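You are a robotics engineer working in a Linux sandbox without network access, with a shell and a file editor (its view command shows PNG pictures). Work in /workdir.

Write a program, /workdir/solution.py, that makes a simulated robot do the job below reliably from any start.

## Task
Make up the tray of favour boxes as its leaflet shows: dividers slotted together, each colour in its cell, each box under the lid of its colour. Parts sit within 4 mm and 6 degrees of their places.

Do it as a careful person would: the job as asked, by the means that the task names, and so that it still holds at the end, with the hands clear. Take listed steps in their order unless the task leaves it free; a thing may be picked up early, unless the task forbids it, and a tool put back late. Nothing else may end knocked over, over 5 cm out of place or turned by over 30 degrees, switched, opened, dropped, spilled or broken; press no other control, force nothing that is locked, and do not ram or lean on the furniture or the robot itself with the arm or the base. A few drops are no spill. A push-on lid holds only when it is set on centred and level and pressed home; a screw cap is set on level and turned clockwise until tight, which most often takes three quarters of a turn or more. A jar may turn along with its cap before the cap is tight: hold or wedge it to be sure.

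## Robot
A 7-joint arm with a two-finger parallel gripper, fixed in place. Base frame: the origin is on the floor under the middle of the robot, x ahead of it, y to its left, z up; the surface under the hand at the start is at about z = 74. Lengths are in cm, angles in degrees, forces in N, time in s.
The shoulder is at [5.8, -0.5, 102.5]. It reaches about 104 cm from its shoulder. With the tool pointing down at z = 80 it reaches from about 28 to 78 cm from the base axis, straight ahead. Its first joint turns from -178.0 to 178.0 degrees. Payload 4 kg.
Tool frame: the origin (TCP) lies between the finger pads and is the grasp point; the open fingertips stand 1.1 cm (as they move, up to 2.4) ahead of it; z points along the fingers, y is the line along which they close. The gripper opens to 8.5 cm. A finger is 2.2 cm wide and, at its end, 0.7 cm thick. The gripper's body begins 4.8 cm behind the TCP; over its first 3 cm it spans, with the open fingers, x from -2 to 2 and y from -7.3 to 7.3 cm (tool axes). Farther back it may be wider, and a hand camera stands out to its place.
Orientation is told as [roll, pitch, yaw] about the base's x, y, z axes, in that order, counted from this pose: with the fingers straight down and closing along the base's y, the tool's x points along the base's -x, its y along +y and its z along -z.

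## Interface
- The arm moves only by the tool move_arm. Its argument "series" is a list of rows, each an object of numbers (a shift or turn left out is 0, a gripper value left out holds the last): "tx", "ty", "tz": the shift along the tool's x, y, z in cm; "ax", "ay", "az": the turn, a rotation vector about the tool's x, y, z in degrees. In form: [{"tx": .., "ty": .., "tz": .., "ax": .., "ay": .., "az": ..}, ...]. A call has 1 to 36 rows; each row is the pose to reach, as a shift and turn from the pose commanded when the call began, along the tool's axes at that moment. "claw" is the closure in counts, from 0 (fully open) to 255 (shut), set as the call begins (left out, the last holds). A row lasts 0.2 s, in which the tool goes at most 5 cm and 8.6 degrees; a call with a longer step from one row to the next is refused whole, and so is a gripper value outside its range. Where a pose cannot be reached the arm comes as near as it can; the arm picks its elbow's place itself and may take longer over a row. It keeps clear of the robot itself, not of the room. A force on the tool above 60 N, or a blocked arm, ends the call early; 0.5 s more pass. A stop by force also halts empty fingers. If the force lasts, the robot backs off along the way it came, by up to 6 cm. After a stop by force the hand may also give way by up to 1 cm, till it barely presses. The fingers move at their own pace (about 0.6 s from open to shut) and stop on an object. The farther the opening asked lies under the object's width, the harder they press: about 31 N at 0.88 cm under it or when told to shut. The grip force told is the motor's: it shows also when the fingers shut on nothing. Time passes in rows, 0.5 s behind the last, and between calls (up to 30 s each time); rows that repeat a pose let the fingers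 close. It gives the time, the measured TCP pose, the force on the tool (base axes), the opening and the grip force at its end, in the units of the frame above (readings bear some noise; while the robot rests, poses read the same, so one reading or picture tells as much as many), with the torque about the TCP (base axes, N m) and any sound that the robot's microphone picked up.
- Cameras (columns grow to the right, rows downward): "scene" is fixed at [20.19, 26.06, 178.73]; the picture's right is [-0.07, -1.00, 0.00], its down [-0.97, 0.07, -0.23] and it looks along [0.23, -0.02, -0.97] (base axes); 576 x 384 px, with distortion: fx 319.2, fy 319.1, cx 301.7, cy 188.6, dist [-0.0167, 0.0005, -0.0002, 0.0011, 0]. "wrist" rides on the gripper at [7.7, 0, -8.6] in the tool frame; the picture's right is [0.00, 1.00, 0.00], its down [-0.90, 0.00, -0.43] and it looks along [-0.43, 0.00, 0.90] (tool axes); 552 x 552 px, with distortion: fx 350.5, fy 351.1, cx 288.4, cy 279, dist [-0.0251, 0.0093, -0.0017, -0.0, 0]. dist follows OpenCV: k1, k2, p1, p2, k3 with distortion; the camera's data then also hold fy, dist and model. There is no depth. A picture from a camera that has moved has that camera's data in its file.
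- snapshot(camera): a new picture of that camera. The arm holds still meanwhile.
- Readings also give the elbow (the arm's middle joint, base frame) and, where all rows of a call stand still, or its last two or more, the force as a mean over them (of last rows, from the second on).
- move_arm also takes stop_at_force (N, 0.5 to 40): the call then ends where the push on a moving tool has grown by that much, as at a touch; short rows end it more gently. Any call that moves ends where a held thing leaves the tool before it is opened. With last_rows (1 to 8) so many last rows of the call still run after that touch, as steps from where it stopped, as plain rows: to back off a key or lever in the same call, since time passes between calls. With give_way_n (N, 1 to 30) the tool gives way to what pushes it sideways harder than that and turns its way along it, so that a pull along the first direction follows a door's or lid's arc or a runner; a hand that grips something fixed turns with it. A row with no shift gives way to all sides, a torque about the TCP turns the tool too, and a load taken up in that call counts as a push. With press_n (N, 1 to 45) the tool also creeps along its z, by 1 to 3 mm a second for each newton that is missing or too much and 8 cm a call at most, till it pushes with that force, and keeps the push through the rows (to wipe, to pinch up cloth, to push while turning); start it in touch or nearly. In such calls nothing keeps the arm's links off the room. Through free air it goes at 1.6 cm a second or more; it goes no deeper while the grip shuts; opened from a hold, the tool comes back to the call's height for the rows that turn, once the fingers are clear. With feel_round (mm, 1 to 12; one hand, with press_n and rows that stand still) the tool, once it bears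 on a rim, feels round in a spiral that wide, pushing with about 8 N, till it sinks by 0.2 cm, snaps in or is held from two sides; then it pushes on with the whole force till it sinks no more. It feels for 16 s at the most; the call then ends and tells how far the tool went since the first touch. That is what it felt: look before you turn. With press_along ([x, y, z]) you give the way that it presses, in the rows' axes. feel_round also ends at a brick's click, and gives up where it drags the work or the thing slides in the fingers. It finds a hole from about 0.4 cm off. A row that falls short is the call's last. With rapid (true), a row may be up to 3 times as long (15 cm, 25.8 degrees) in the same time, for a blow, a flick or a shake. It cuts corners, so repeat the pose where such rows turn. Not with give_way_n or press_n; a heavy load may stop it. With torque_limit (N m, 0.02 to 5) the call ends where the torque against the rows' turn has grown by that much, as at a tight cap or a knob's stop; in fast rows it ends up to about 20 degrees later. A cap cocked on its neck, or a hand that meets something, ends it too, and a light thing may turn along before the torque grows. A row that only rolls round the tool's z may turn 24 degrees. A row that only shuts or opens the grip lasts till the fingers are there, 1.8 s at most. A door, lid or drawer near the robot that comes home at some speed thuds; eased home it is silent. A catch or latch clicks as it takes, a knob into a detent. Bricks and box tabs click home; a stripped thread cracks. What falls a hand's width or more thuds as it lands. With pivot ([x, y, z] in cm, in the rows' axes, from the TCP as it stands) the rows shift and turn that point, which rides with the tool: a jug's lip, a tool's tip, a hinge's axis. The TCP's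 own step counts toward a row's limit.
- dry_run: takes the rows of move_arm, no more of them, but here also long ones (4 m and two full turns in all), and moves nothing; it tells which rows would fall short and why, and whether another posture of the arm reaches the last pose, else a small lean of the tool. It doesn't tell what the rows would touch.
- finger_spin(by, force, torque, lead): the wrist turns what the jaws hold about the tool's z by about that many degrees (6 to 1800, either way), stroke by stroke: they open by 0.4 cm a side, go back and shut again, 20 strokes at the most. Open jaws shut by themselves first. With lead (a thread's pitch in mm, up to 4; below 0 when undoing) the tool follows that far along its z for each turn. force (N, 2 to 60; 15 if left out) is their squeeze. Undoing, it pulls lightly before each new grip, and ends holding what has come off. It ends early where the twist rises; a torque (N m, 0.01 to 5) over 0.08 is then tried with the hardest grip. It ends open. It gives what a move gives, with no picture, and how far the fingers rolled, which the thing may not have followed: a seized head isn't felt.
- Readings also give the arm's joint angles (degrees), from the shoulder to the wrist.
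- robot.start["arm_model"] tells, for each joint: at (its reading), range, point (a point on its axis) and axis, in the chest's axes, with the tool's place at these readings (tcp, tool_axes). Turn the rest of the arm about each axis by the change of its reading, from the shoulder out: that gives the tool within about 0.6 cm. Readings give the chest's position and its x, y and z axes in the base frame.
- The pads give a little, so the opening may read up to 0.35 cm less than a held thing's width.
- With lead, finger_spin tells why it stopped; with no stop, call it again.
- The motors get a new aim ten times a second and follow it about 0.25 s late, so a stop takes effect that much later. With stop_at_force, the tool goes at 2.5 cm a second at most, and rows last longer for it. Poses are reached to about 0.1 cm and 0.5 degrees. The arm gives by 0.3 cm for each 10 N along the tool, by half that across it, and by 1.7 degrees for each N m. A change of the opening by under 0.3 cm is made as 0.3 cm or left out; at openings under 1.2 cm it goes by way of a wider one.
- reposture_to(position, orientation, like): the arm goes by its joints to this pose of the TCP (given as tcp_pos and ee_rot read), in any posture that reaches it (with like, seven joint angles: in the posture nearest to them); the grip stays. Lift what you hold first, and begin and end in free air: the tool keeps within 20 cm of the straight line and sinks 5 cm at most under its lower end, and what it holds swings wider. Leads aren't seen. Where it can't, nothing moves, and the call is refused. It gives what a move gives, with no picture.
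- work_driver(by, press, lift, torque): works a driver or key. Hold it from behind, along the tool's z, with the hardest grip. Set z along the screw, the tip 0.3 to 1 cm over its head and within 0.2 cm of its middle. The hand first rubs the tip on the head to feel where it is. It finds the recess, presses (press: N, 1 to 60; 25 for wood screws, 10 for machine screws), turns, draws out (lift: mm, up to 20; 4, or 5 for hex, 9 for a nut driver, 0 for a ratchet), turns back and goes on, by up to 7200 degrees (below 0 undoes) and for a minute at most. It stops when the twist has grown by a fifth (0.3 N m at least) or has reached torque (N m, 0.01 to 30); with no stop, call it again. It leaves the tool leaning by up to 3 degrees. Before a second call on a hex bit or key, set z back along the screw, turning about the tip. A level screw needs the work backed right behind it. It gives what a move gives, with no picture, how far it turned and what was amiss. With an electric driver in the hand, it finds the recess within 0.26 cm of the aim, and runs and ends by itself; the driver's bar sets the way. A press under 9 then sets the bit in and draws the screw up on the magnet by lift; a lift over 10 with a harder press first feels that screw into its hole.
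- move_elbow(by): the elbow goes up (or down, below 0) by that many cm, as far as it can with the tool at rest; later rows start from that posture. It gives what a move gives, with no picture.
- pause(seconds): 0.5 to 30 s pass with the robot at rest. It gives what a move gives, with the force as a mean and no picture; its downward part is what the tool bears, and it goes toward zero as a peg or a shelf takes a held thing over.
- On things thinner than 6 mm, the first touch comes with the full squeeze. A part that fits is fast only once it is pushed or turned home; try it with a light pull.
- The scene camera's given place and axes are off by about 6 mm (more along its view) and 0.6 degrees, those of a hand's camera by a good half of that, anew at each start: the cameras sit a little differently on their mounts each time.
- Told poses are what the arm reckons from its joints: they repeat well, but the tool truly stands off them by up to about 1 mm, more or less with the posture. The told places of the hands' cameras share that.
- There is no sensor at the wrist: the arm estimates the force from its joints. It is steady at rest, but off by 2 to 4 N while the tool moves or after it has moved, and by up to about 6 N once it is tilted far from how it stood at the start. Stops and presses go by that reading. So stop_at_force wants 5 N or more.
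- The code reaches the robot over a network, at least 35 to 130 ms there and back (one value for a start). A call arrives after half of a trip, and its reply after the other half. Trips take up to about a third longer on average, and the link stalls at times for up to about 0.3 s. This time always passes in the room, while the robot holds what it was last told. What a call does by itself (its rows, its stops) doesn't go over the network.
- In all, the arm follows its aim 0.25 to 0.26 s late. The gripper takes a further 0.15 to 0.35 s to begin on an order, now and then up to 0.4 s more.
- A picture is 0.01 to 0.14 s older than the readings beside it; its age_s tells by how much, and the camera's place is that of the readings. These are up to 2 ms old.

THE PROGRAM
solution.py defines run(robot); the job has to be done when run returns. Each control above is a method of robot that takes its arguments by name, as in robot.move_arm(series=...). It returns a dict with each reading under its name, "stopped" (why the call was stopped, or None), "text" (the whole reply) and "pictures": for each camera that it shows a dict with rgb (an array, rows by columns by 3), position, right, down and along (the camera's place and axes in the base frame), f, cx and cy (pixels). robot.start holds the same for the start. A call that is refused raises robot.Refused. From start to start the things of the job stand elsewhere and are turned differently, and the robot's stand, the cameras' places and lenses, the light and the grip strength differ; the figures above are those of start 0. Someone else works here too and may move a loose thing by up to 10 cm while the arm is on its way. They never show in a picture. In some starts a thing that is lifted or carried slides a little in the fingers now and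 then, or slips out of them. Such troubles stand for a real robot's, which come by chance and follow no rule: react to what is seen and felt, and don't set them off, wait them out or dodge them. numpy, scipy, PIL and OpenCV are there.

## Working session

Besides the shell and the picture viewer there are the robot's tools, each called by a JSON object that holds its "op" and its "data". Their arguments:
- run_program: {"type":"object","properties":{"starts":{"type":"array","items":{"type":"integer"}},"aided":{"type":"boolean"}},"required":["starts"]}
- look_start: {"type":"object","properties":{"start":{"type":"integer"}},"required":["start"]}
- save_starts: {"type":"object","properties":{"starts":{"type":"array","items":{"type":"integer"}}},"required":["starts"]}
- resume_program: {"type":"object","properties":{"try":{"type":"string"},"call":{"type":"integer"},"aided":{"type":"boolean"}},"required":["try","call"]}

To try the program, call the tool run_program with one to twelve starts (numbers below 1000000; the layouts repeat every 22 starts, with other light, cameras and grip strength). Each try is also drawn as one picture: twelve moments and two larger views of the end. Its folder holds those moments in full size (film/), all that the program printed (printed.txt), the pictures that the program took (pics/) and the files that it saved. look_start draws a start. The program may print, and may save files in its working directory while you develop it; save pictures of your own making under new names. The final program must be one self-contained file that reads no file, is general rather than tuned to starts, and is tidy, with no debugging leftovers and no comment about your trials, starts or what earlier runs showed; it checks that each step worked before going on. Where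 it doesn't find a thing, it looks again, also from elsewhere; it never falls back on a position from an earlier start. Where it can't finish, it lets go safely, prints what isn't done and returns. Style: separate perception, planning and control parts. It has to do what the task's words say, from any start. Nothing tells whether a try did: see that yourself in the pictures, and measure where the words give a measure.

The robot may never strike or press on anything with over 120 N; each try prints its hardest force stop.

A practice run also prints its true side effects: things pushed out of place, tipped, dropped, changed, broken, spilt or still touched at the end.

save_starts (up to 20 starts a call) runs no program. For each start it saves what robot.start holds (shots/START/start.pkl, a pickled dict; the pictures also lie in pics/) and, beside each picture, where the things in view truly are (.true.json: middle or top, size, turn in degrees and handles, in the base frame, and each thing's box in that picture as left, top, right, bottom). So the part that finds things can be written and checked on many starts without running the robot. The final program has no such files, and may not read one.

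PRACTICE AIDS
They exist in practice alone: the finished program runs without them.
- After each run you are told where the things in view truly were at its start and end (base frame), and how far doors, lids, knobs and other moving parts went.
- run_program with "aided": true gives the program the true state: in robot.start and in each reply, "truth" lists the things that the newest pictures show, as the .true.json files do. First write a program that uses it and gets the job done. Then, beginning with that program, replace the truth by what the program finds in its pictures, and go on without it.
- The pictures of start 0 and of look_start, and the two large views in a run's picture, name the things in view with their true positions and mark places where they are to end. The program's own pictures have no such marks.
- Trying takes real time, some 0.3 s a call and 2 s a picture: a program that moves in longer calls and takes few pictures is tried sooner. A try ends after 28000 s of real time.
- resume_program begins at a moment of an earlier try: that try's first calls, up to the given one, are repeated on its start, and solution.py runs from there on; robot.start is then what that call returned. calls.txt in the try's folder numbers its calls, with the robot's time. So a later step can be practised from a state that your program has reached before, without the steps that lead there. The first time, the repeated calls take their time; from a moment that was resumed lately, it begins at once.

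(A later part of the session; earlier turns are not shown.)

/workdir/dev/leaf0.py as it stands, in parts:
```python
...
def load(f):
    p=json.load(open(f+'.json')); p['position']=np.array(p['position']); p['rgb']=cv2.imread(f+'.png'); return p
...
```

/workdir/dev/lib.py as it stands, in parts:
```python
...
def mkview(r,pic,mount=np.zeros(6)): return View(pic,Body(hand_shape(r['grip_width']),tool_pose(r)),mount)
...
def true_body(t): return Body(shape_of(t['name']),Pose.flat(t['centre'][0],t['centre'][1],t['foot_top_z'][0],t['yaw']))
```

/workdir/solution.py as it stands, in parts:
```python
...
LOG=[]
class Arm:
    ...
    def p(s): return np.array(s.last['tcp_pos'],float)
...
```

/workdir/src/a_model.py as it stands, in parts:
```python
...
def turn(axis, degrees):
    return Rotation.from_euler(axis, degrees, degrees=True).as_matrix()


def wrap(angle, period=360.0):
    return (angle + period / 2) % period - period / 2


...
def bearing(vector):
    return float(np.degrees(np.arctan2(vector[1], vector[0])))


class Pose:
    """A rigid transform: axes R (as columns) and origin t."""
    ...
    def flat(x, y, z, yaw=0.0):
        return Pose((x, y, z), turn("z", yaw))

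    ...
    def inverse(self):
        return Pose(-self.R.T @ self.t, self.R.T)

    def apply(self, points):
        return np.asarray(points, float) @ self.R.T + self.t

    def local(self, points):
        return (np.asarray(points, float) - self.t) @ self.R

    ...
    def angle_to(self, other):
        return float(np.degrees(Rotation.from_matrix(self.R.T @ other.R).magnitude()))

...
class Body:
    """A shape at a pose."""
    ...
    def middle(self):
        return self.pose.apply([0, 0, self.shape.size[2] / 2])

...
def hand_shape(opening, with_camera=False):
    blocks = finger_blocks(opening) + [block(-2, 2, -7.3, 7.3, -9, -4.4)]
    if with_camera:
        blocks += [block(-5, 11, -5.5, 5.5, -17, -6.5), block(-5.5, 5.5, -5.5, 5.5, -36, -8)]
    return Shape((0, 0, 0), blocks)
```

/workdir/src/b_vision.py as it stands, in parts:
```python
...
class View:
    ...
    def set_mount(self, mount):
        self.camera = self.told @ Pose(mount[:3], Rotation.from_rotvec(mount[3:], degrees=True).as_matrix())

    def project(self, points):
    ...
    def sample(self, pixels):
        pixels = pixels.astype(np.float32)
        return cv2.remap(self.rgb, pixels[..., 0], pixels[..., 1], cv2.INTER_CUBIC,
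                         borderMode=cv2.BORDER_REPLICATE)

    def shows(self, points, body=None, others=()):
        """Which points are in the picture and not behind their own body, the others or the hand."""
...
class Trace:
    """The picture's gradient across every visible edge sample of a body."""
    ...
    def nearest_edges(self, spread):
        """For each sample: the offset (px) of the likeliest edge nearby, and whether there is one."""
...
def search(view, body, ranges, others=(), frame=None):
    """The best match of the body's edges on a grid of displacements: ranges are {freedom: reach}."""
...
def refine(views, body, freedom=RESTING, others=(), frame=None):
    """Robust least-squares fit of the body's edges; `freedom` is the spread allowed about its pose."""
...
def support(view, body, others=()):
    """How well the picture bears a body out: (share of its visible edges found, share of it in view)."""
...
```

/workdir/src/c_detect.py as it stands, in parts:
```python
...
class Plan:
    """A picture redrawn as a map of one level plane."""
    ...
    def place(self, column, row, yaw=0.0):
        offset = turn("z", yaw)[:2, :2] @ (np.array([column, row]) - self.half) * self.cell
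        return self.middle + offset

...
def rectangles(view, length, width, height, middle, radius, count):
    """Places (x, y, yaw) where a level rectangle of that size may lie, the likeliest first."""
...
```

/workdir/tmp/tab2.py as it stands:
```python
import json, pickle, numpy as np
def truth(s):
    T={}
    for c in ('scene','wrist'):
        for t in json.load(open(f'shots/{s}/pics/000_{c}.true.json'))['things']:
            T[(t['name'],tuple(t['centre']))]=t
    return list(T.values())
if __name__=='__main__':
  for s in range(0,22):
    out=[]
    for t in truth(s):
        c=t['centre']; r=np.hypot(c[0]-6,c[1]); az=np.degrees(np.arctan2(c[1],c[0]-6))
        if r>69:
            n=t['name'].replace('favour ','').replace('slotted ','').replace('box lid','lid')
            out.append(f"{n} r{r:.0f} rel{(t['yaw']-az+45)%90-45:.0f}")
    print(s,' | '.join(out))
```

```bash
cd /workdir/dev; sed -i "s#sys.path.insert(0,'../tmp')#sys.path.insert(0,'/workdir/tmp')#" t2.py; python3 t2.py
```

```text
0 1.5 grain 0.7 [] fp [0.7, 0.67, 0.71, 0.7, 0.67]
1 1.4 grain 1.3 ['red favour box low 0.64', 'blue favour box low 0.70'] fp [0.7, 0.74, 0.69, 0.66, 0.67, 0.66, 0.67]
2 1.0 grain 0.9 [] fp [0.81, 0.81]
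3 0.9 grain 0.9 ['green favour box low 0.71', 'pink favour box low 0.74'] fp [0.76, 0.73, 0.82, 0.72, 0.71]
4 0.9 grain 1.1 [] fp [0.76]
5 0.9 grain 1.7 [] fp [0.66, 0.69]
6 0.9 grain 0.7 ['blue favour box low 0.73'] fp [0.71, 0.69]
7 1.0 grain 0.8 ['brown favour tray low 0.70', 'blue favour box low 0.62'] fp [0.65, 0.66, 0.77]
8 1.1 grain 0.8 ['brown favour tray low 0.68', 'green favour box low 0.69'] fp [0.69, 0.67]
9 0.9 grain 0.8 ['brown favour tray low 0.72', 'red favour box low 0.65', 'yellow favour box low 0.63', 'green favour box low 0.67', 'pink favour box low 0.66'] fp [0.68, 0.7, 0.68, 0.65, 0.75]
10 0.9 grain 1.0 [] fp [0.68, 0.82, 0.7, 0.7]
11 0.9 grain 0.9 [] fp []
12 1.3 grain 1.2 ['green favour box low 0.69'] fp [0.73, 0.66, 0.76, 0.69, 0.69, 0.74, 0.68, 0.74, 0.65, 0.69]
13 1.3 grain 1.9 ['red favour box low 0.65', 'white favour box low 0.52'] fp [0.7, 0.7, 0.67, 0.69, 0.66]
14 1.4 grain 1.7 ['green favour box lid low 0.73', 'white favour box low 0.75'] fp [0.69, 0.71, 0.69]
15 1.4 grain 1.4 [] fp [0.7, 0.67, 0.81, 0.73, 0.72, 0.74, 0.68, 0.66, 0.69]
16 1.4 grain 1.5 ['yellow favour box low 0.73', 'green favour box low 0.73', 'white favour box low 0.73'] fp [0.7, 0.72, 0.7, 0.65]
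17 1.4 grain 1.1 [] fp [0.65, 0.66]
18 1.4 grain 0.9 ['brown favour tray low 0.63', 'red favour box low 0.74'] fp [0.77, 0.67, 0.76]
19 1.3 grain 0.9 [] fp [0.71, 0.76, 0.68, 0.66, 0.78]
20 1.4 grain 0.9 [] fp [0.71]
21 1.4 grain 1.1 [] fp [0.75]
22 1.4 grain 0.9 ['red favour box low 0.69', 'green favour box low 0.71'] fp [0.76, 0.71, 0.7, 0.7, 0.65, 0.66]
23 1.3 grain 1.1 [] fp [0.93, 0.7, 0.76, 0.73]
24 1.3 grain 1.5 [] fp [0.75, 0.68, 0.66, 0.68, 0.69]
25 1.3 grain 0.9 ['green favour box low 0.66'] fp [0.7, 0.67, 0.85, 0.66, 0.67, 0.67, 0.7, 0.74]
26 1.4 grain 0.9 [] fp [0.67]
27 1.3 grain 1.1 [] fp [0.65, 0.67, 0.82]
28 1.4 grain 0.9 [] fp [0.68, 0.68, 0.69, 0.72, 0.7, 0.74, 0.72]
29 1.3 grain 1.7 ['red favour box lid low 0.65'] fp [0.77]
30 1.4 grain 0.8 [] fp []
31 1.4 grain 1.6 [] fp [0.74, 0.75, 0.67]
32 1.3 grain 1.4 ['blue favour box low 0.69'] fp [0.7]
33 0.9 grain 1.8 ['red favour box low 0.66', 'green favour box low 0.65', 'blue favour box low 0.73'] fp [0.69, 0.71, 0.76, 0.75, 0.7, 0.69, 0.68, 0.68]
34 1.3 grain 1.0 ['brown favour tray low 0.45', 'red favour box low 0.69', 'blue favour box low 0.69'] fp [0.74, 0.74, 0.71, 0.69, 0.69]
35 1.3 grain 1.3 ['green favour box low 0.65'] fp [0.72, 0.7, 0.71]
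36 1.3 grain 0.9 [] fp [0.69, 0.72, 0.74, 0.88]
37 1.3 grain 0.9 ['green favour box low 0.65', 'white favour box low 0.71'] fp [0.78, 0.72, 0.77, 0.67, 0.67]
38 1.3 grain 1.4 ['pink favour box low 0.72'] fp [0.75, 0.67, 0.86, 0.67]
39 1.3 grain 1.0 ['yellow favour box low 0.59', 'green favour box low 0.63', 'pink favour box low 0.64', 'blue favour box low 0.67'] fp [0.72, 0.68]
blue favour box paint 5 [-0.19  0.47 -1.02] [-0.32  0.39 -1.35] [-0.13  0.59 -0.73]
blue favour box rim 6 [-0.09  0.29 -0.58] [-0.13  0.24 -0.61] [-0.05  0.37 -0.54]
blue favour box lining 6 [ 0.01 -0.   -0.58] [ 0.01 -0.02 -0.77] [ 0.02  0.03 -0.55]
blue favour box lid paint 20 [-0.32  0.62 -0.74] [-0.35  0.47 -0.78] [-0.11  0.64 -0.58]
blue favour box lid emblem 20 [ 0.17 -0.26 -0.34] [-0.29 -0.68 -0.67] [ 0.19  0.59 -0.19]
brown favour tray paint 22 [ 0.21 -0.34 -0.46] [ 0.18 -0.37 -0.55] [ 0.23 -0.3  -0.33]
green favour box paint 12 [-0.48 -0.37 -1.14] [-0.61 -0.45 -1.36] [-0.25 -0.23 -1.05]
green favour box rim 12 [-0.16 -0.14 -0.53] [-0.27 -0.21 -0.66] [-0.09 -0.09 -0.31]
green favour box lining 12 [ 0.   -0.03 -0.64] [-0.06 -0.07 -0.8 ] [ 0.01 -0.02 -0.48]
green favour box lid paint 17 [-0.55 -0.41 -0.81] [-0.6  -0.44 -0.85] [-0.47 -0.36 -0.74]
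green favour box lid emblem 17 [ 0.12 -0.69 -0.43] [-0.15 -0.73 -0.63] [ 0.17 -0.51  0.07]
pink favour box paint 15 [ 0.39  0.08 -0.48] [ 0.26  0.05 -0.57] [ 0.42  0.32 -0.16]
pink favour box rim 15 [ 0.22  0.05 -0.09] [ 0.06  0.03 -0.29] [0.26 0.3  0.15]
pink favour box lining 15 [ 0.05 -0.01 -0.57] [-0.12 -0.03 -0.69] [ 0.07  0.24 -0.26]
pink favour box lid paint 22 [ 0.38  0.09 -0.05] [ 0.31  0.08 -0.1 ] [0.4  0.1  0.02]
pink favour box lid emblem 21 [ 0.26 -0.51 -0.31] [ 0.16 -0.66 -0.41] [ 0.3  -0.32  0.02]
red favour box paint 10 [ 0.69  0.02 -1.09] [ 0.47 -0.01 -1.36] [ 1.06  0.07 -0.85]
red favour box rim 12 [ 0.43  0.01 -0.6 ] [ 0.28  0.   -0.67] [ 0.56  0.02 -0.43]
red favour box lining 12 [ 0.04 -0.02 -0.61] [ 0.02 -0.03 -0.84] [ 0.05 -0.01 -0.52]
red favour box lid paint 18 [ 0.99  0.07 -0.89] [ 0.9   0.06 -0.96] [ 1.08  0.09 -0.75]
red favour box lid emblem 18 [ 0.25 -0.66 -0.31] [ 0.02 -0.75 -0.51] [ 0.35 -0.43  0.11]
white favour box paint 15 [ 0.02 -0.03 -0.22] [-0.01 -0.04 -0.43] [ 0.03 -0.01 -0.09]
white favour box rim 16 [ 0.01 -0.01  0.11] [-0.03 -0.01 -0.07] [0.01 0.01 0.24]
white favour box lining 16 [ 0.01 -0.02 -0.48] [-0.02 -0.03 -0.65] [ 0.02 -0.01 -0.34]
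white favour box lid paint 19 [ 0.01 -0.01  0.18] [-0.01 -0.02  0.11] [0.02 0.01 0.26]
white favour box lid emblem 19 [ 0.15 -0.4  -0.23] [-0.01 -0.65 -0.35] [ 0.19 -0.26 -0.05]
yellow favour box paint 15 [ 0.22 -0.85 -0.65] [ 0.2  -1.28 -0.77] [ 0.24 -0.6  -0.51]
yellow favour box rim 16 [ 0.14 -0.45 -0.2 ] [ 0.1  -0.47 -0.3 ] [ 0.15 -0.28 -0.07]
yellow favour box lining 16 [ 0.04 -0.06 -0.57] [ 0.02 -0.11 -0.72] [ 0.07 -0.03 -0.47]
yellow favour box lid paint 13 [ 0.22 -1.14 -0.36] [ 0.16 -1.26 -0.39] [ 0.23 -0.9  -0.3 ]
yellow favour box lid emblem 13 [ 0.22 -0.99 -0.46] [ 0.   -1.16 -0.62] [ 0.24 -0.35  0.04]
```

```bash
cd /workdir; cat >> src/c_detect.py <<'E'


# Paints against the bare table, on a face that looks up: log(R/G), log(B/G), log brightness.
PAINTS = {"red": (0.99, 0.07, -0.85), "yellow": (0.22, -1.14, -0.35), "green": (-0.55, -0.41, -0.8),
          "pink": (0.39, 0.09, -0.08), "blue": (-0.32, 0.62, -0.72), "white": (0.0, 0.0, 0.15),
          "brown": (0.24, -0.37, -0.5)}


def tint(rgb, white):
    level = np.log((np.maximum(rgb, 0) + 6) / (white + 6))
    return np.stack([level[..., 0] - level[..., 1], level[..., 2] - level[..., 1], level.mean(-1)], -1)


def table_colour(view, middle, radius):
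    """The colour of the bare table round a place: the cooler, brighter part of what lies there."""
    angles = np.radians(np.arange(0, 360, 6))
    ring = np.vstack([np.c_[middle[0] + r * np.cos(angles), middle[1] + r * np.sin(angles),
                            np.full(len(angles), TABLE_Z)] for r in (radius + 1.5, radius + 3, radius + 5)])
    ring = ring[view.shows(ring)]
    colours = view.sample(view.project(ring)[None])[0] if len(ring) > 10 else view.rgb[::9, ::9].reshape(-1, 3)
    colours = colours[colours.min(1) >= np.percentile(colours.min(1), 35)]
    order = np.argsort(colours[:, 2] / (colours[:, 0] + 1))
    return np.median(colours[order[int(0.4 * len(order)):int(0.9 * len(order)) + 1]], 0)


def paint_misfit(tints, paint, faintest=0.7, shade=0.0):
    """How unlike a paint the tints are (about 1 is near); blur and shade make a paint look fainter."""
    hue, brightness = np.array(PAINTS[paint][:2]), PAINTS[paint][2] - shade
    strength = np.clip(tints[..., :2] @ hue / max(hue @ hue, 1e-6), faintest, 1.25)
    off_hue = np.linalg.norm(tints[..., :2] - strength[..., None] * hue, axis=-1)
    off_brightness = np.maximum(np.abs(tints[..., 2] - brightness) - 0.22, 0)
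    return np.hypot(off_hue / (0.06 + 0.06 * np.linalg.norm(hue)), off_brightness / 0.15)


def appearance(view, body, others=()):
    """(paint, misfit): the paint that a body placed here would have, and how badly the colours fit."""
    white = table_colour(view, body.middle, np.hypot(*body.shape.size[:2]) / 2)
    tints = {probe: tint(view.colours(body, probe, others), white) for probe in body.shape.probes}
    paint = tints["paint"]
    if body.shape not in (BOX, LID):
        if len(paint) < 4:
            return "brown", np.inf
        paint[:, 2] = PAINTS["brown"][2]
        return "brown", float(np.percentile(paint_misfit(paint, "brown", 0.6), 75))
    side_share = 0.3 if body.shape is BOX or body.pose.tilt > 45 else 0.1
    if len(paint) >= 5:
        misfits = {c: np.percentile(paint_misfit(paint, c, 0.7 - side_share, side_share), 60) for c in COLOURS}
    elif len(tints.get("rim", ())) >= 5:
        misfits = {c: np.median(paint_misfit(tints["rim"], c, 0.25)) + 0.5 for c in COLOURS}
    else:
        return None, np.inf
    colour = min(misfits, key=misfits.get)
    misfit = misfits[colour]
    if len(tints["lining"]) >= 4:
        lining = tints["lining"]
        darkness = 0.25 if body.shape is BOX else 0.05
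        misfit = max(misfit, np.percentile(np.linalg.norm(lining[:, :2], axis=1), 70) / 0.08,
                     (np.median(lining[:, 2]) + darkness) / 0.05)
    if len(tints.get("emblem", ())) >= 4 and colour != "yellow":
        gold = PAINTS[colour][1] - np.percentile(tints["emblem"][:, 1], 25)
        misfit = max(misfit, (0.25 - gold) / 0.05)
    return colour, float(misfit)


class Sighting:
    """A body found in a picture, with its paint and how well the picture bears it out."""

    def __init__(self, view, body, others=()):
        self.view, self.body = view, body
        self.support, self.in_view = support(view, body, others)
        self.colour, self.misfit = appearance(view, body, others)
        self.merit = self.support - 0.06 * self.misfit - 0.2 * (1 - self.in_view)

    @property
    def sound(self):
        return self.support > 0.5 and self.misfit < 2.2 and self.in_view > 0.4


def track(view, body, reach, others=(), freedom=RESTING, turn_reach=4.0):
    """The body fitted anew within `reach` of where it was."""
    return refine([view], search(view, body, {0: reach, 1: reach, 5: turn_reach}, others), freedom, others)


def overlap(a, b):
    """Whether two bodies would stand in each other's place."""
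    gap = np.linalg.norm(a.middle[:2] - b.middle[:2])
    return gap < 0.42 * (min(a.shape.size[:2]) + min(b.shape.size[:2]))


def find_standing(view, shapes, middle, radius, freedom=RESTING):
    """Sightings of the given shapes standing on the table, the best first, none in another's place."""
    sightings = []
    for shape in shapes:
        count = 14 if shape in (BOX, LID) else 3
        for x, y, yaw in rectangles(view, *shape.size[:2], TABLE_Z + shape.size[2], middle, radius, count):
            body = Body(shape, Pose.flat(x, y, TABLE_Z, yaw))
            if appearance(view, body)[1] < 4:
                sightings.append(Sighting(view, track(view, body, 0.3, freedom=freedom)))
    kept = []
    for sighting in sorted((s for s in sightings if s.sound), key=lambda s: -s.merit):
        if not any(overlap(sighting.body, other.body) for other in kept):
            kept.append(sighting)
    return kept


def find_racked(view, rack):
    """Sightings of the dividers that stand in the rack's grooves."""
    sightings = []
    for groove in (-1, 0, 1):
        pose = rack.pose @ Pose((0, groove * RACK_PITCH, RACK_FLOOR))
        for shape in (LONG, SHORT):
            body = Body(shape, pose)
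            body = search(view, body, {0: 1.2, 1: 0.15, 5: 1.0}, [rack], Pose(body.middle, pose.R))
            sighting = Sighting(view, refine([view], body, others=[rack]), [rack])
            ends = sighting.body.pose.apply([(s * (shape.size[0] / 2 - 0.3), 0, DIVIDER_HEIGHT) for s in (-1, 1)])
            ends = tint(view.sample(view.project(ends)[None])[0], table_colour(view, rack.middle, 8))
            if sighting.sound and sighting.support > 0.6 and (ends[:, 1] < -0.12).all():
                sightings.append(sighting)
                break
    return sightings


def read_leaflet(view, middle, facing):
    """(merit, the leaflet's pose, its colour plan) from the panel that shows the tray from above.

    The panel's six squares are sought on the leaflet's slope, for every place and heading.
    """
    pitch, panel = 2.97, (14.9, 6.15)
    rise, run = np.sin(np.radians(LEAFLET_SLOPE)), np.cos(np.radians(LEAFLET_SLOPE))
    white = table_colour(view, middle, 6)
    spots = [(du, dv) for du in (-0.55, 0.55) for dv in (-0.55, 0.55)]
    fits = {}
    for v in sorted({row * pitch + dv for row in (0.5, -0.5) for _, dv in spots}):
        plan = Plan(view, TABLE_Z + LEAFLET_FOOT + (panel[1] + v) * rise, middle, 36, 0.3)
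        tints = tint(plan.rgb, white)
        fits[v] = np.dstack([np.exp(-0.1 * paint_misfit(tints, c, 0.5, 0.15) ** 2) * plan.valid for c in COLOURS])
    best = (0.0, None, None)
    for yaw in facing + np.arange(-48, 49, 3):
        axes = turn("z", yaw)[:2, :2] / plan.cell
        cells = np.array([np.min([shifted_channels(fits[row * pitch + dv],
                                                   axes @ (column * pitch + du, (row * pitch + dv) * run))
                                  for du, dv in spots], 0) for row in (0.5, -0.5) for column in (-1, 0, 1)])
        score = cells.max(0).mean(-1) * cells.max(-1).mean(0)
        row, column = np.unravel_index(score.argmax(), score.shape)
        if score[row, column] > best[0]:
            foot = plan.place(column, row) - turn("z", yaw)[:2, :2] @ (panel[0], panel[1] * run)
            chosen = cells[:, row, column]
            picks = linear_sum_assignment(-chosen)[1]
            merit = float(score[row, column]) if chosen[np.arange(6), picks].min() > 0.25 else 0.0
            if merit > best[0]:
                pose = Pose((*foot, TABLE_Z + LEAFLET_FOOT), turn("z", yaw) @ turn("x", LEAFLET_SLOPE))
                best = (merit, pose, [COLOURS[k] for k in picks])
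    return best


def shifted_channels(image, shift):
    return np.roll(image, np.rint(-shift[::-1]).astype(int), (0, 1))


def calibrate(tracks, mount):
    """The camera's mount error that makes all pictures agree on where the bodies stand.

    `tracks` lists, for each body, its (view, fitted body) pairs. Returns the mount and the bodies.
    """
    bodies = [Body(track_[-1][1].shape, Pose.flat(*track_[-1][1].pose.t[:2], TABLE_Z, track_[-1][1].pose.yaw))
              for track_ in tracks]
    marks = []
    for number, track_ in enumerate(tracks):
        for view, body in track_:
            trace = Trace(view, body, (), 3)
            if len(trace.index) < 8:
                continue
            offset, found = trace.nearest_edges(1.0)
            period = 90 if body.shape in (BOX, LID) else 180
            twist = Pose(R=turn("z", period * round((body.pose.yaw - bodies[number].pose.yaw) / period)))
            marks.append((number, view, twist.apply(body.shape.points[trace.index]), trace.normals,
                          trace.pixels + offset[:, None] * trace.normals, trace.weights * found))
    views = {id(mark[1]): mark[1] for mark in marks}.values()
    weight = np.concatenate([mark[5] for mark in marks])

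    def poses(x):
        return [Pose.flat(a, b, TABLE_Z, yaw) for a, b, yaw in x[6:].reshape(-1, 3)]

    def residuals(x):
        for view in views:
            view.set_mount(x[:6])
        placed = poses(x)
        return np.concatenate([((view.project(placed[number].apply(points)) - pixels) * normals).sum(1)
                               for number, view, points, normals, pixels, _ in marks])

    x = np.r_[mount, np.ravel([(*body.pose.t[:2], body.pose.yaw) for body in bodies])]
    base = residuals(x)
    jacobian = np.array([(residuals(x + 1e-3 * axis) - base) * 1e3 for axis in np.eye(len(x))]).T
    for scale in (30, 10, 4, 2, 1, 0.6, 0.4, 0.4):
        error = residuals(x)
        robust = weight / (1 + (error / scale) ** 2)
        x = x - np.linalg.solve(jacobian.T @ (jacobian * robust[:, None]) + 0.1 * np.eye(len(x)),
                                jacobian.T @ (robust * error))
    scatter = float(np.median(np.abs(residuals(x)[weight > 0.5])))
    return x[:6], [Body(body.shape, pose) for body, pose in zip(bodies, poses(x))], scatter
E
cat > dev/t3.py <<'E'
from lib import *
import time
sys.path.insert(0,'/workdir/tmp'); os.chdir('/workdir')
from tab2 import truth
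LOOSE=(3,3,.5,.5,.5,20)
for s in range(40):
    d=pickle.load(open(f'shots/{s}/start.pkl','rb')); v=mkview(d,d['pictures']['wrist']); T=truth(s)
    t0=time.time()
    mid=v.camera.t+[9,0,0]
    S=find_standing(v,(TRAY,RACK,BOX,LID),mid,32,LOOSE)
    dv=[t for t in T if 'divider' in t['name']]; c=np.mean([t['centre'] for t in dv],0)
    T=T+[dict(name='brown rack',centre=c,foot_top_z=[74],yaw=dv[0]['yaw'])]
    msg=[];used=set()
    for t in T:
        tb=true_body(t)
        if tb.shape in(LONG,SHORT): continue
        m=[x for x in S if x.body.shape is tb.shape and np.linalg.norm(x.body.pose.t[:2]-tb.pose.t[:2])<1.8]
        for x in m:
            used.add(id(x))
            if x.colour!=t['name'].split()[0]: msg.append(f"COLOUR {t['name']} as {x.colour} {x.misfit:.1f}")
            if tb.shape is RACK: msg.append('rack %.2f '%x.merit+''.join('L' if y.body.shape is LONG else 'S' for y in find_racked(v,x.body)))
        if not m and support(v,tb)[1]>.9 and np.linalg.norm(tb.pose.t[:2]-mid[:2])<27: msg.append(f"MISS {t['name']}")
    fp=[(x.colour,x.body.shape.size[0],round(x.merit,2),x.body.pose.t.round()[:2].tolist()) for x in S if id(x) not in used]
    t1=time.time(); m,p,plan=read_leaflet(v,c+[5,-5,0],dv[0]['yaw'])
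    print(s,round(t1-t0,1),len(S),msg,'fp',fp,'| leaf %.1fs %.2f'%(time.time()-t1,m),''.join(x[0] for x in plan or []), (Pose.flat(*c,dv[0]['yaw']).local(p.t).round(1)[:2],round(p.yaw-dv[0]['yaw'])) if p else '')
E
cd dev; python3 t3.py
```

```text
0 0.6 6 [] fp [] | leaf 1.5s 0.00  
1 0.7 7 [] fp [('brown', np.float64(9.0), np.float64(0.74), [57.0, 18.0]), ('yellow', np.float64(5.2), np.float64(0.54), [63.0, 30.0]), ('brown', np.float64(9.0), np.float64(0.5), [64.0, 18.0])] | leaf 1.4s 0.00  
2 0.6 6 [] fp [] | leaf 1.5s 0.00  
3 0.7 8 ['rack 0.62 '] fp [] | leaf 1.4s 0.00  
4 0.8 4 [] fp [('brown', np.float64(16.5), np.float64(0.48), [42.0, -1.0]), ('white', np.float64(4.8), np.float64(0.4), [37.0, -11.0])] | leaf 1.5s 0.00  
5 0.7 7 [] fp [('pink', np.float64(4.8), np.float64(0.49), [45.0, -0.0])] | leaf 1.4s 0.00  
6 0.7 4 [] fp [] | leaf 1.6s 0.00  
7 0.8 7 [] fp [('pink', np.float64(4.8), np.float64(0.38), [7.0, 42.0])] | leaf 1.4s 0.00  
8 0.9 7 [] fp [('pink', np.float64(4.8), np.float64(0.43), [33.0, 12.0])] | leaf 1.7s 0.00  
9 0.9 5 ['MISS yellow favour box'] fp [] | leaf 1.5s 0.00  
10 1.0 6 [] fp [('brown', np.float64(9.0), np.float64(0.59), [40.0, 23.0])] | leaf 2.0s 0.00  
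11 1.0 6 [] fp [('white', np.float64(4.8), np.float64(0.56), [71.0, -26.0]), ('white', np.float64(4.8), np.float64(0.41), [79.0, -11.0]), ('pink', np.float64(4.8), np.float64(0.39), [45.0, 0.0])] | leaf 1.8s 0.00  
12 1.0 8 [] fp [] | leaf 2.0s 0.00  
13 1.1 8 ['rack 0.48 '] fp [] | leaf 1.9s 0.00  
14 1.1 8 [] fp [] | leaf 1.8s 0.00  
15 1.1 8 ['rack 0.75 LSS'] fp [] | leaf 1.9s 0.00  
16 1.0 6 ['MISS white favour box'] fp [('white', np.float64(4.8), np.float64(0.69), [44.0, 36.0])] | leaf 1.8s 0.00  
17 1.1 9 ['rack 0.49 '] fp [('blue', np.float64(5.2), np.float64(0.5), [76.0, 40.0]), ('white', np.float64(4.8), np.float64(0.44), [61.0, 52.0])] | leaf 1.9s 0.00  
18 1.0 10 [] fp [('white', np.float64(4.8), np.float64(0.44), [35.0, 10.0])] | leaf 1.9s 0.00  
19 1.1 8 [] fp [] | leaf 1.9s 0.00  
20 1.2 6 ['rack 0.44 '] fp [] | leaf 1.9s 0.00  
21 1.1 7 [] fp [('brown', np.float64(16.5), np.float64(0.53), [40.0, 28.0])] | leaf 2.0s 0.00  
22 1.1 6 [] fp [] | leaf 1.9s 0.00  
23 1.1 5 [] fp [('brown', np.float64(9.0), np.float64(0.66), [57.0, 12.0])] | leaf 2.0s 0.00  
24 1.2 7 ['rack 0.69 LSS'] fp [] | leaf 2.0s 0.00  
25 1.2 7 ['MISS yellow favour box', 'rack 0.52 '] fp [] | leaf 1.9s 0.00  
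26 1.1 5 [] fp [('white', np.float64(4.8), np.float64(0.43), [55.0, -4.0])] | leaf 2.0s 0.00  
27 1.2 8 ['rack 0.47 '] fp [] | leaf 2.0s 0.00  
28 1.1 7 [] fp [] | leaf 1.9s 0.00  
29 0.9 4 [] fp [] | leaf 1.9s 0.00  
30 1.0 6 [] fp [('pink', np.float64(4.8), np.float64(0.46), [33.0, 8.0])] | leaf 1.9s 0.00  
31 1.3 8 ['rack 0.74 LSS'] fp [] | leaf 1.6s 0.00  
32 1.1 5 [] fp [] | leaf 1.8s 0.00  
33 1.1 6 ['MISS yellow favour box'] fp [] | leaf 1.9s 0.00  
34 1.2 8 ['MISS brown favour tray', 'rack 0.61 '] fp [] | leaf 1.8s 0.00  
35 1.0 6 ['MISS green favour box lid'] fp [] | leaf 1.8s 0.00  
36 1.1 8 ['MISS yellow favour box'] fp [('yellow', np.float64(4.8), np.float64(0.45), [55.0, 17.0]), ('pink', np.float64(4.8), np.float64(0.4), [39.0, 29.0])] | leaf 1.8s 0.00  
37 1.1 6 [] fp [] | leaf 1.9s 0.00  
38 1.2 9 ['rack 0.78 S'] fp [] | leaf 1.9s 0.91 rygpbw (array([-2.2,  6.5]), 0)
39 1.1 4 [] fp [] | leaf 1.9s 0.00  
```

```bash
cd /workdir; cat > src/e_plan.py <<'E'


# ======================================================================================
# Planning: tool poses, reach and clearance
# ======================================================================================

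WRIST_LENGTH = 30.94    # from the wrist's bend to the TCP
REACH = (26.0, 72.3)    # of the wrist's bend, from the shoulder
CAMERA_OFFSET = np.array([7.7, 0.0, -8.6])


def tool_pose(position, heading, pitch=0.0, roll=0.0):
    """Fingers down, the camera looking toward `heading`; pitch swings the tips that way too."""
    return Pose(position, turn("z", heading) @ turn("y", -pitch) @ turn("x", roll) @ TOOL_DOWN)


def tool_angles(pose):
    heading, pitch, roll = Rotation.from_matrix(pose.R @ TOOL_DOWN).as_euler("ZYX", degrees=True)
    return np.array([heading, -pitch, roll])


def azimuth(point):
    return bearing(point - SHOULDER)


def radius(point):
    return float(np.linalg.norm((point - SHOULDER)[:2]))


def around(azimuth_, radius_, z):
    return np.r_[SHOULDER[:2] + radius_ * turn("z", azimuth_)[:2, 0], z]


def wrist_turn(pose):
    """Roughly the last joint's angle at this pose: 0 with the camera on the side away from the robot."""
    return wrap(tool_angles(pose)[0] - azimuth(pose.t) + 180)


def reachable(pose):
    return REACH[0] < np.linalg.norm(pose.apply([0, 0, -WRIST_LENGTH]) - SHOULDER) < REACH[1]


def path_between(start, goal, start_turn, pace):
    """Poses along a straight line, turning the way round that keeps the last joint off its stop."""
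    a, b = tool_angles(start), tool_angles(goal)
    a[0] = azimuth(start.t) + start_turn - 180
    b[0] = azimuth(goal.t) + wrist_turn(goal) - 180
    if abs(wrap(b[0] - a[0])) < 25:
        b[0] = a[0] + wrap(b[0] - a[0])
    count = int(np.ceil(1.3 * max(np.linalg.norm(goal.t - start.t) / pace, np.linalg.norm(b - a) / 7.5, 0.1)))
    share = np.arange(1, count + 1) / count
    share -= 0.3 * np.sin(2 * np.pi * share) / (2 * np.pi)
    return [tool_pose(start.t + k * (goal.t - start.t), *(a + k * (b - a))) for k in share]


def survey_poses():
    """Poses high over the table, from which the hand's camera covers all that the arm can reach."""
    inner = [tool_pose(around(a, 50, TABLE_Z + 34), a - 180) for a in (70, 35, 0)]
    outer = [tool_pose(around(a, 66, TABLE_Z + 34), a - 180, -14) for a in (-20, 7, 34, 61)]
    return inner + outer


def viewpoint(target, heading, height, back=0.0):
    """A pose with the TCP `height` over the table and drawn back, so that the target shows in full."""
    return tool_pose(np.r_[target[:2] - back * turn("z", heading)[:2, 0], TABLE_Z + height], heading)
E
cat > src/f_control.py <<'E'


# ======================================================================================
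# Control: the arm and its gripper
# ======================================================================================

FULL_OPENING = 8.5


class Arm:
    """Moves the tool to poses in the base frame, and keeps track of the pose last commanded."""

    def __init__(self, robot):
        self.robot = robot
        self.reading = robot.start
        self.aim = self.pose

    @property
    def pose(self):
        turned = Rotation.from_euler("xyz", self.reading["ee_rot"], degrees=True).as_matrix()
        return Pose(self.reading["tcp_pos"], turned @ TOOL_DOWN)

    @property
    def opening(self):
        return self.reading["grip_width"]

    @property
    def wrist_turn(self):
        turn_ = wrist_turn(self.aim)
        return turn_ + 360 * round((self.reading["joint angles"][6] - turn_) / 360)

    def follow(self, poses, **options):
        """Runs through the poses; returns why the arm stopped early, or None."""
        for first in range(0, len(poses), 20):
            part = poses[first:first + 20]
            rows = []
            for pose in part:
                step = self.aim.inverse() @ pose
                values = np.r_[step.t, Rotation.from_matrix(step.R).as_rotvec(degrees=True)]
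                rows.append(dict(zip(("tx", "ty", "tz", "ax", "ay", "az"), map(float, values))))
            self.reading = self.robot.move_arm(series=rows, **options)
            stopped = self.reading["stopped"]
            self.take_stock(part[-1], stopped)
            if stopped:
                return stopped
        return None

    def take_stock(self, asked, stopped):
        """Works out what is now commanded: what was asked, unless the readings say otherwise."""
        pose = self.pose
        slack = np.array([0.12, 0.12, 0.0 if stopped else 0.12])
        position = pose.t + np.clip(asked.t - pose.t, -slack, slack)
        far = np.linalg.norm(asked.t[:2] - pose.t[:2]) > 0.5
        self.aim = Pose(pose.t if far else position, asked.R if asked.angle_to(pose) < 1.0 else pose.R)

    def move(self, goal, pace=4.5, **options):
        return self.follow(path_between(self.aim, goal, self.wrist_turn, pace), **options)

    def set_opening(self, width):
        claw = int(np.clip(round(255 * (1 - width / FULL_OPENING)), 0, 255))
        self.follow([self.aim], claw=claw)

    def picture(self):
        """(the hand camera's picture, the hand as a body)"""
        picture = self.robot.snapshot(camera="wrist")["pictures"]["wrist"]
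        return picture, Body(hand_shape(self.opening), self.pose)
E
cat > dev/main_survey.py <<'E'
import pickle
def run(robot):
    arm=Arm(robot); LOG=[]
    def snap(tag):
        r=robot.snapshot(camera='wrist')
        LOG.append((tag,{k:v for k,v in arm.reading.items() if k not in('pictures','truth')},r['pictures']['wrist'],r.get('truth')))
    def go(p):
        s=arm.move(p); print(np.round(arm.pose.t-p.t,2),round(arm.pose.angle_to(p),2),s,arm.reading['joint angles'])
    go(Pose((*arm.pose.t[:2],108),arm.pose.R))
    for p in survey_poses(): go(p); snap('survey')
    tray=np.array([t for t in robot.start['truth'] if 'tray' in t['name']][0]['centre']); A=azimuth(tray)
    go(viewpoint(tray,A-180,34,0))
    for rel,h,b in((-315,18,0),(-225,10,3),(-135,18,0),(-45,10,3)):
        go(viewpoint(tray,A+rel,h,b)); snap('calib')
    pickle.dump(LOG,open('log.pkl','wb'))
E
cat src/[a-f]*.py dev/main_survey.py > solution.py
```

```text
(no output)
```

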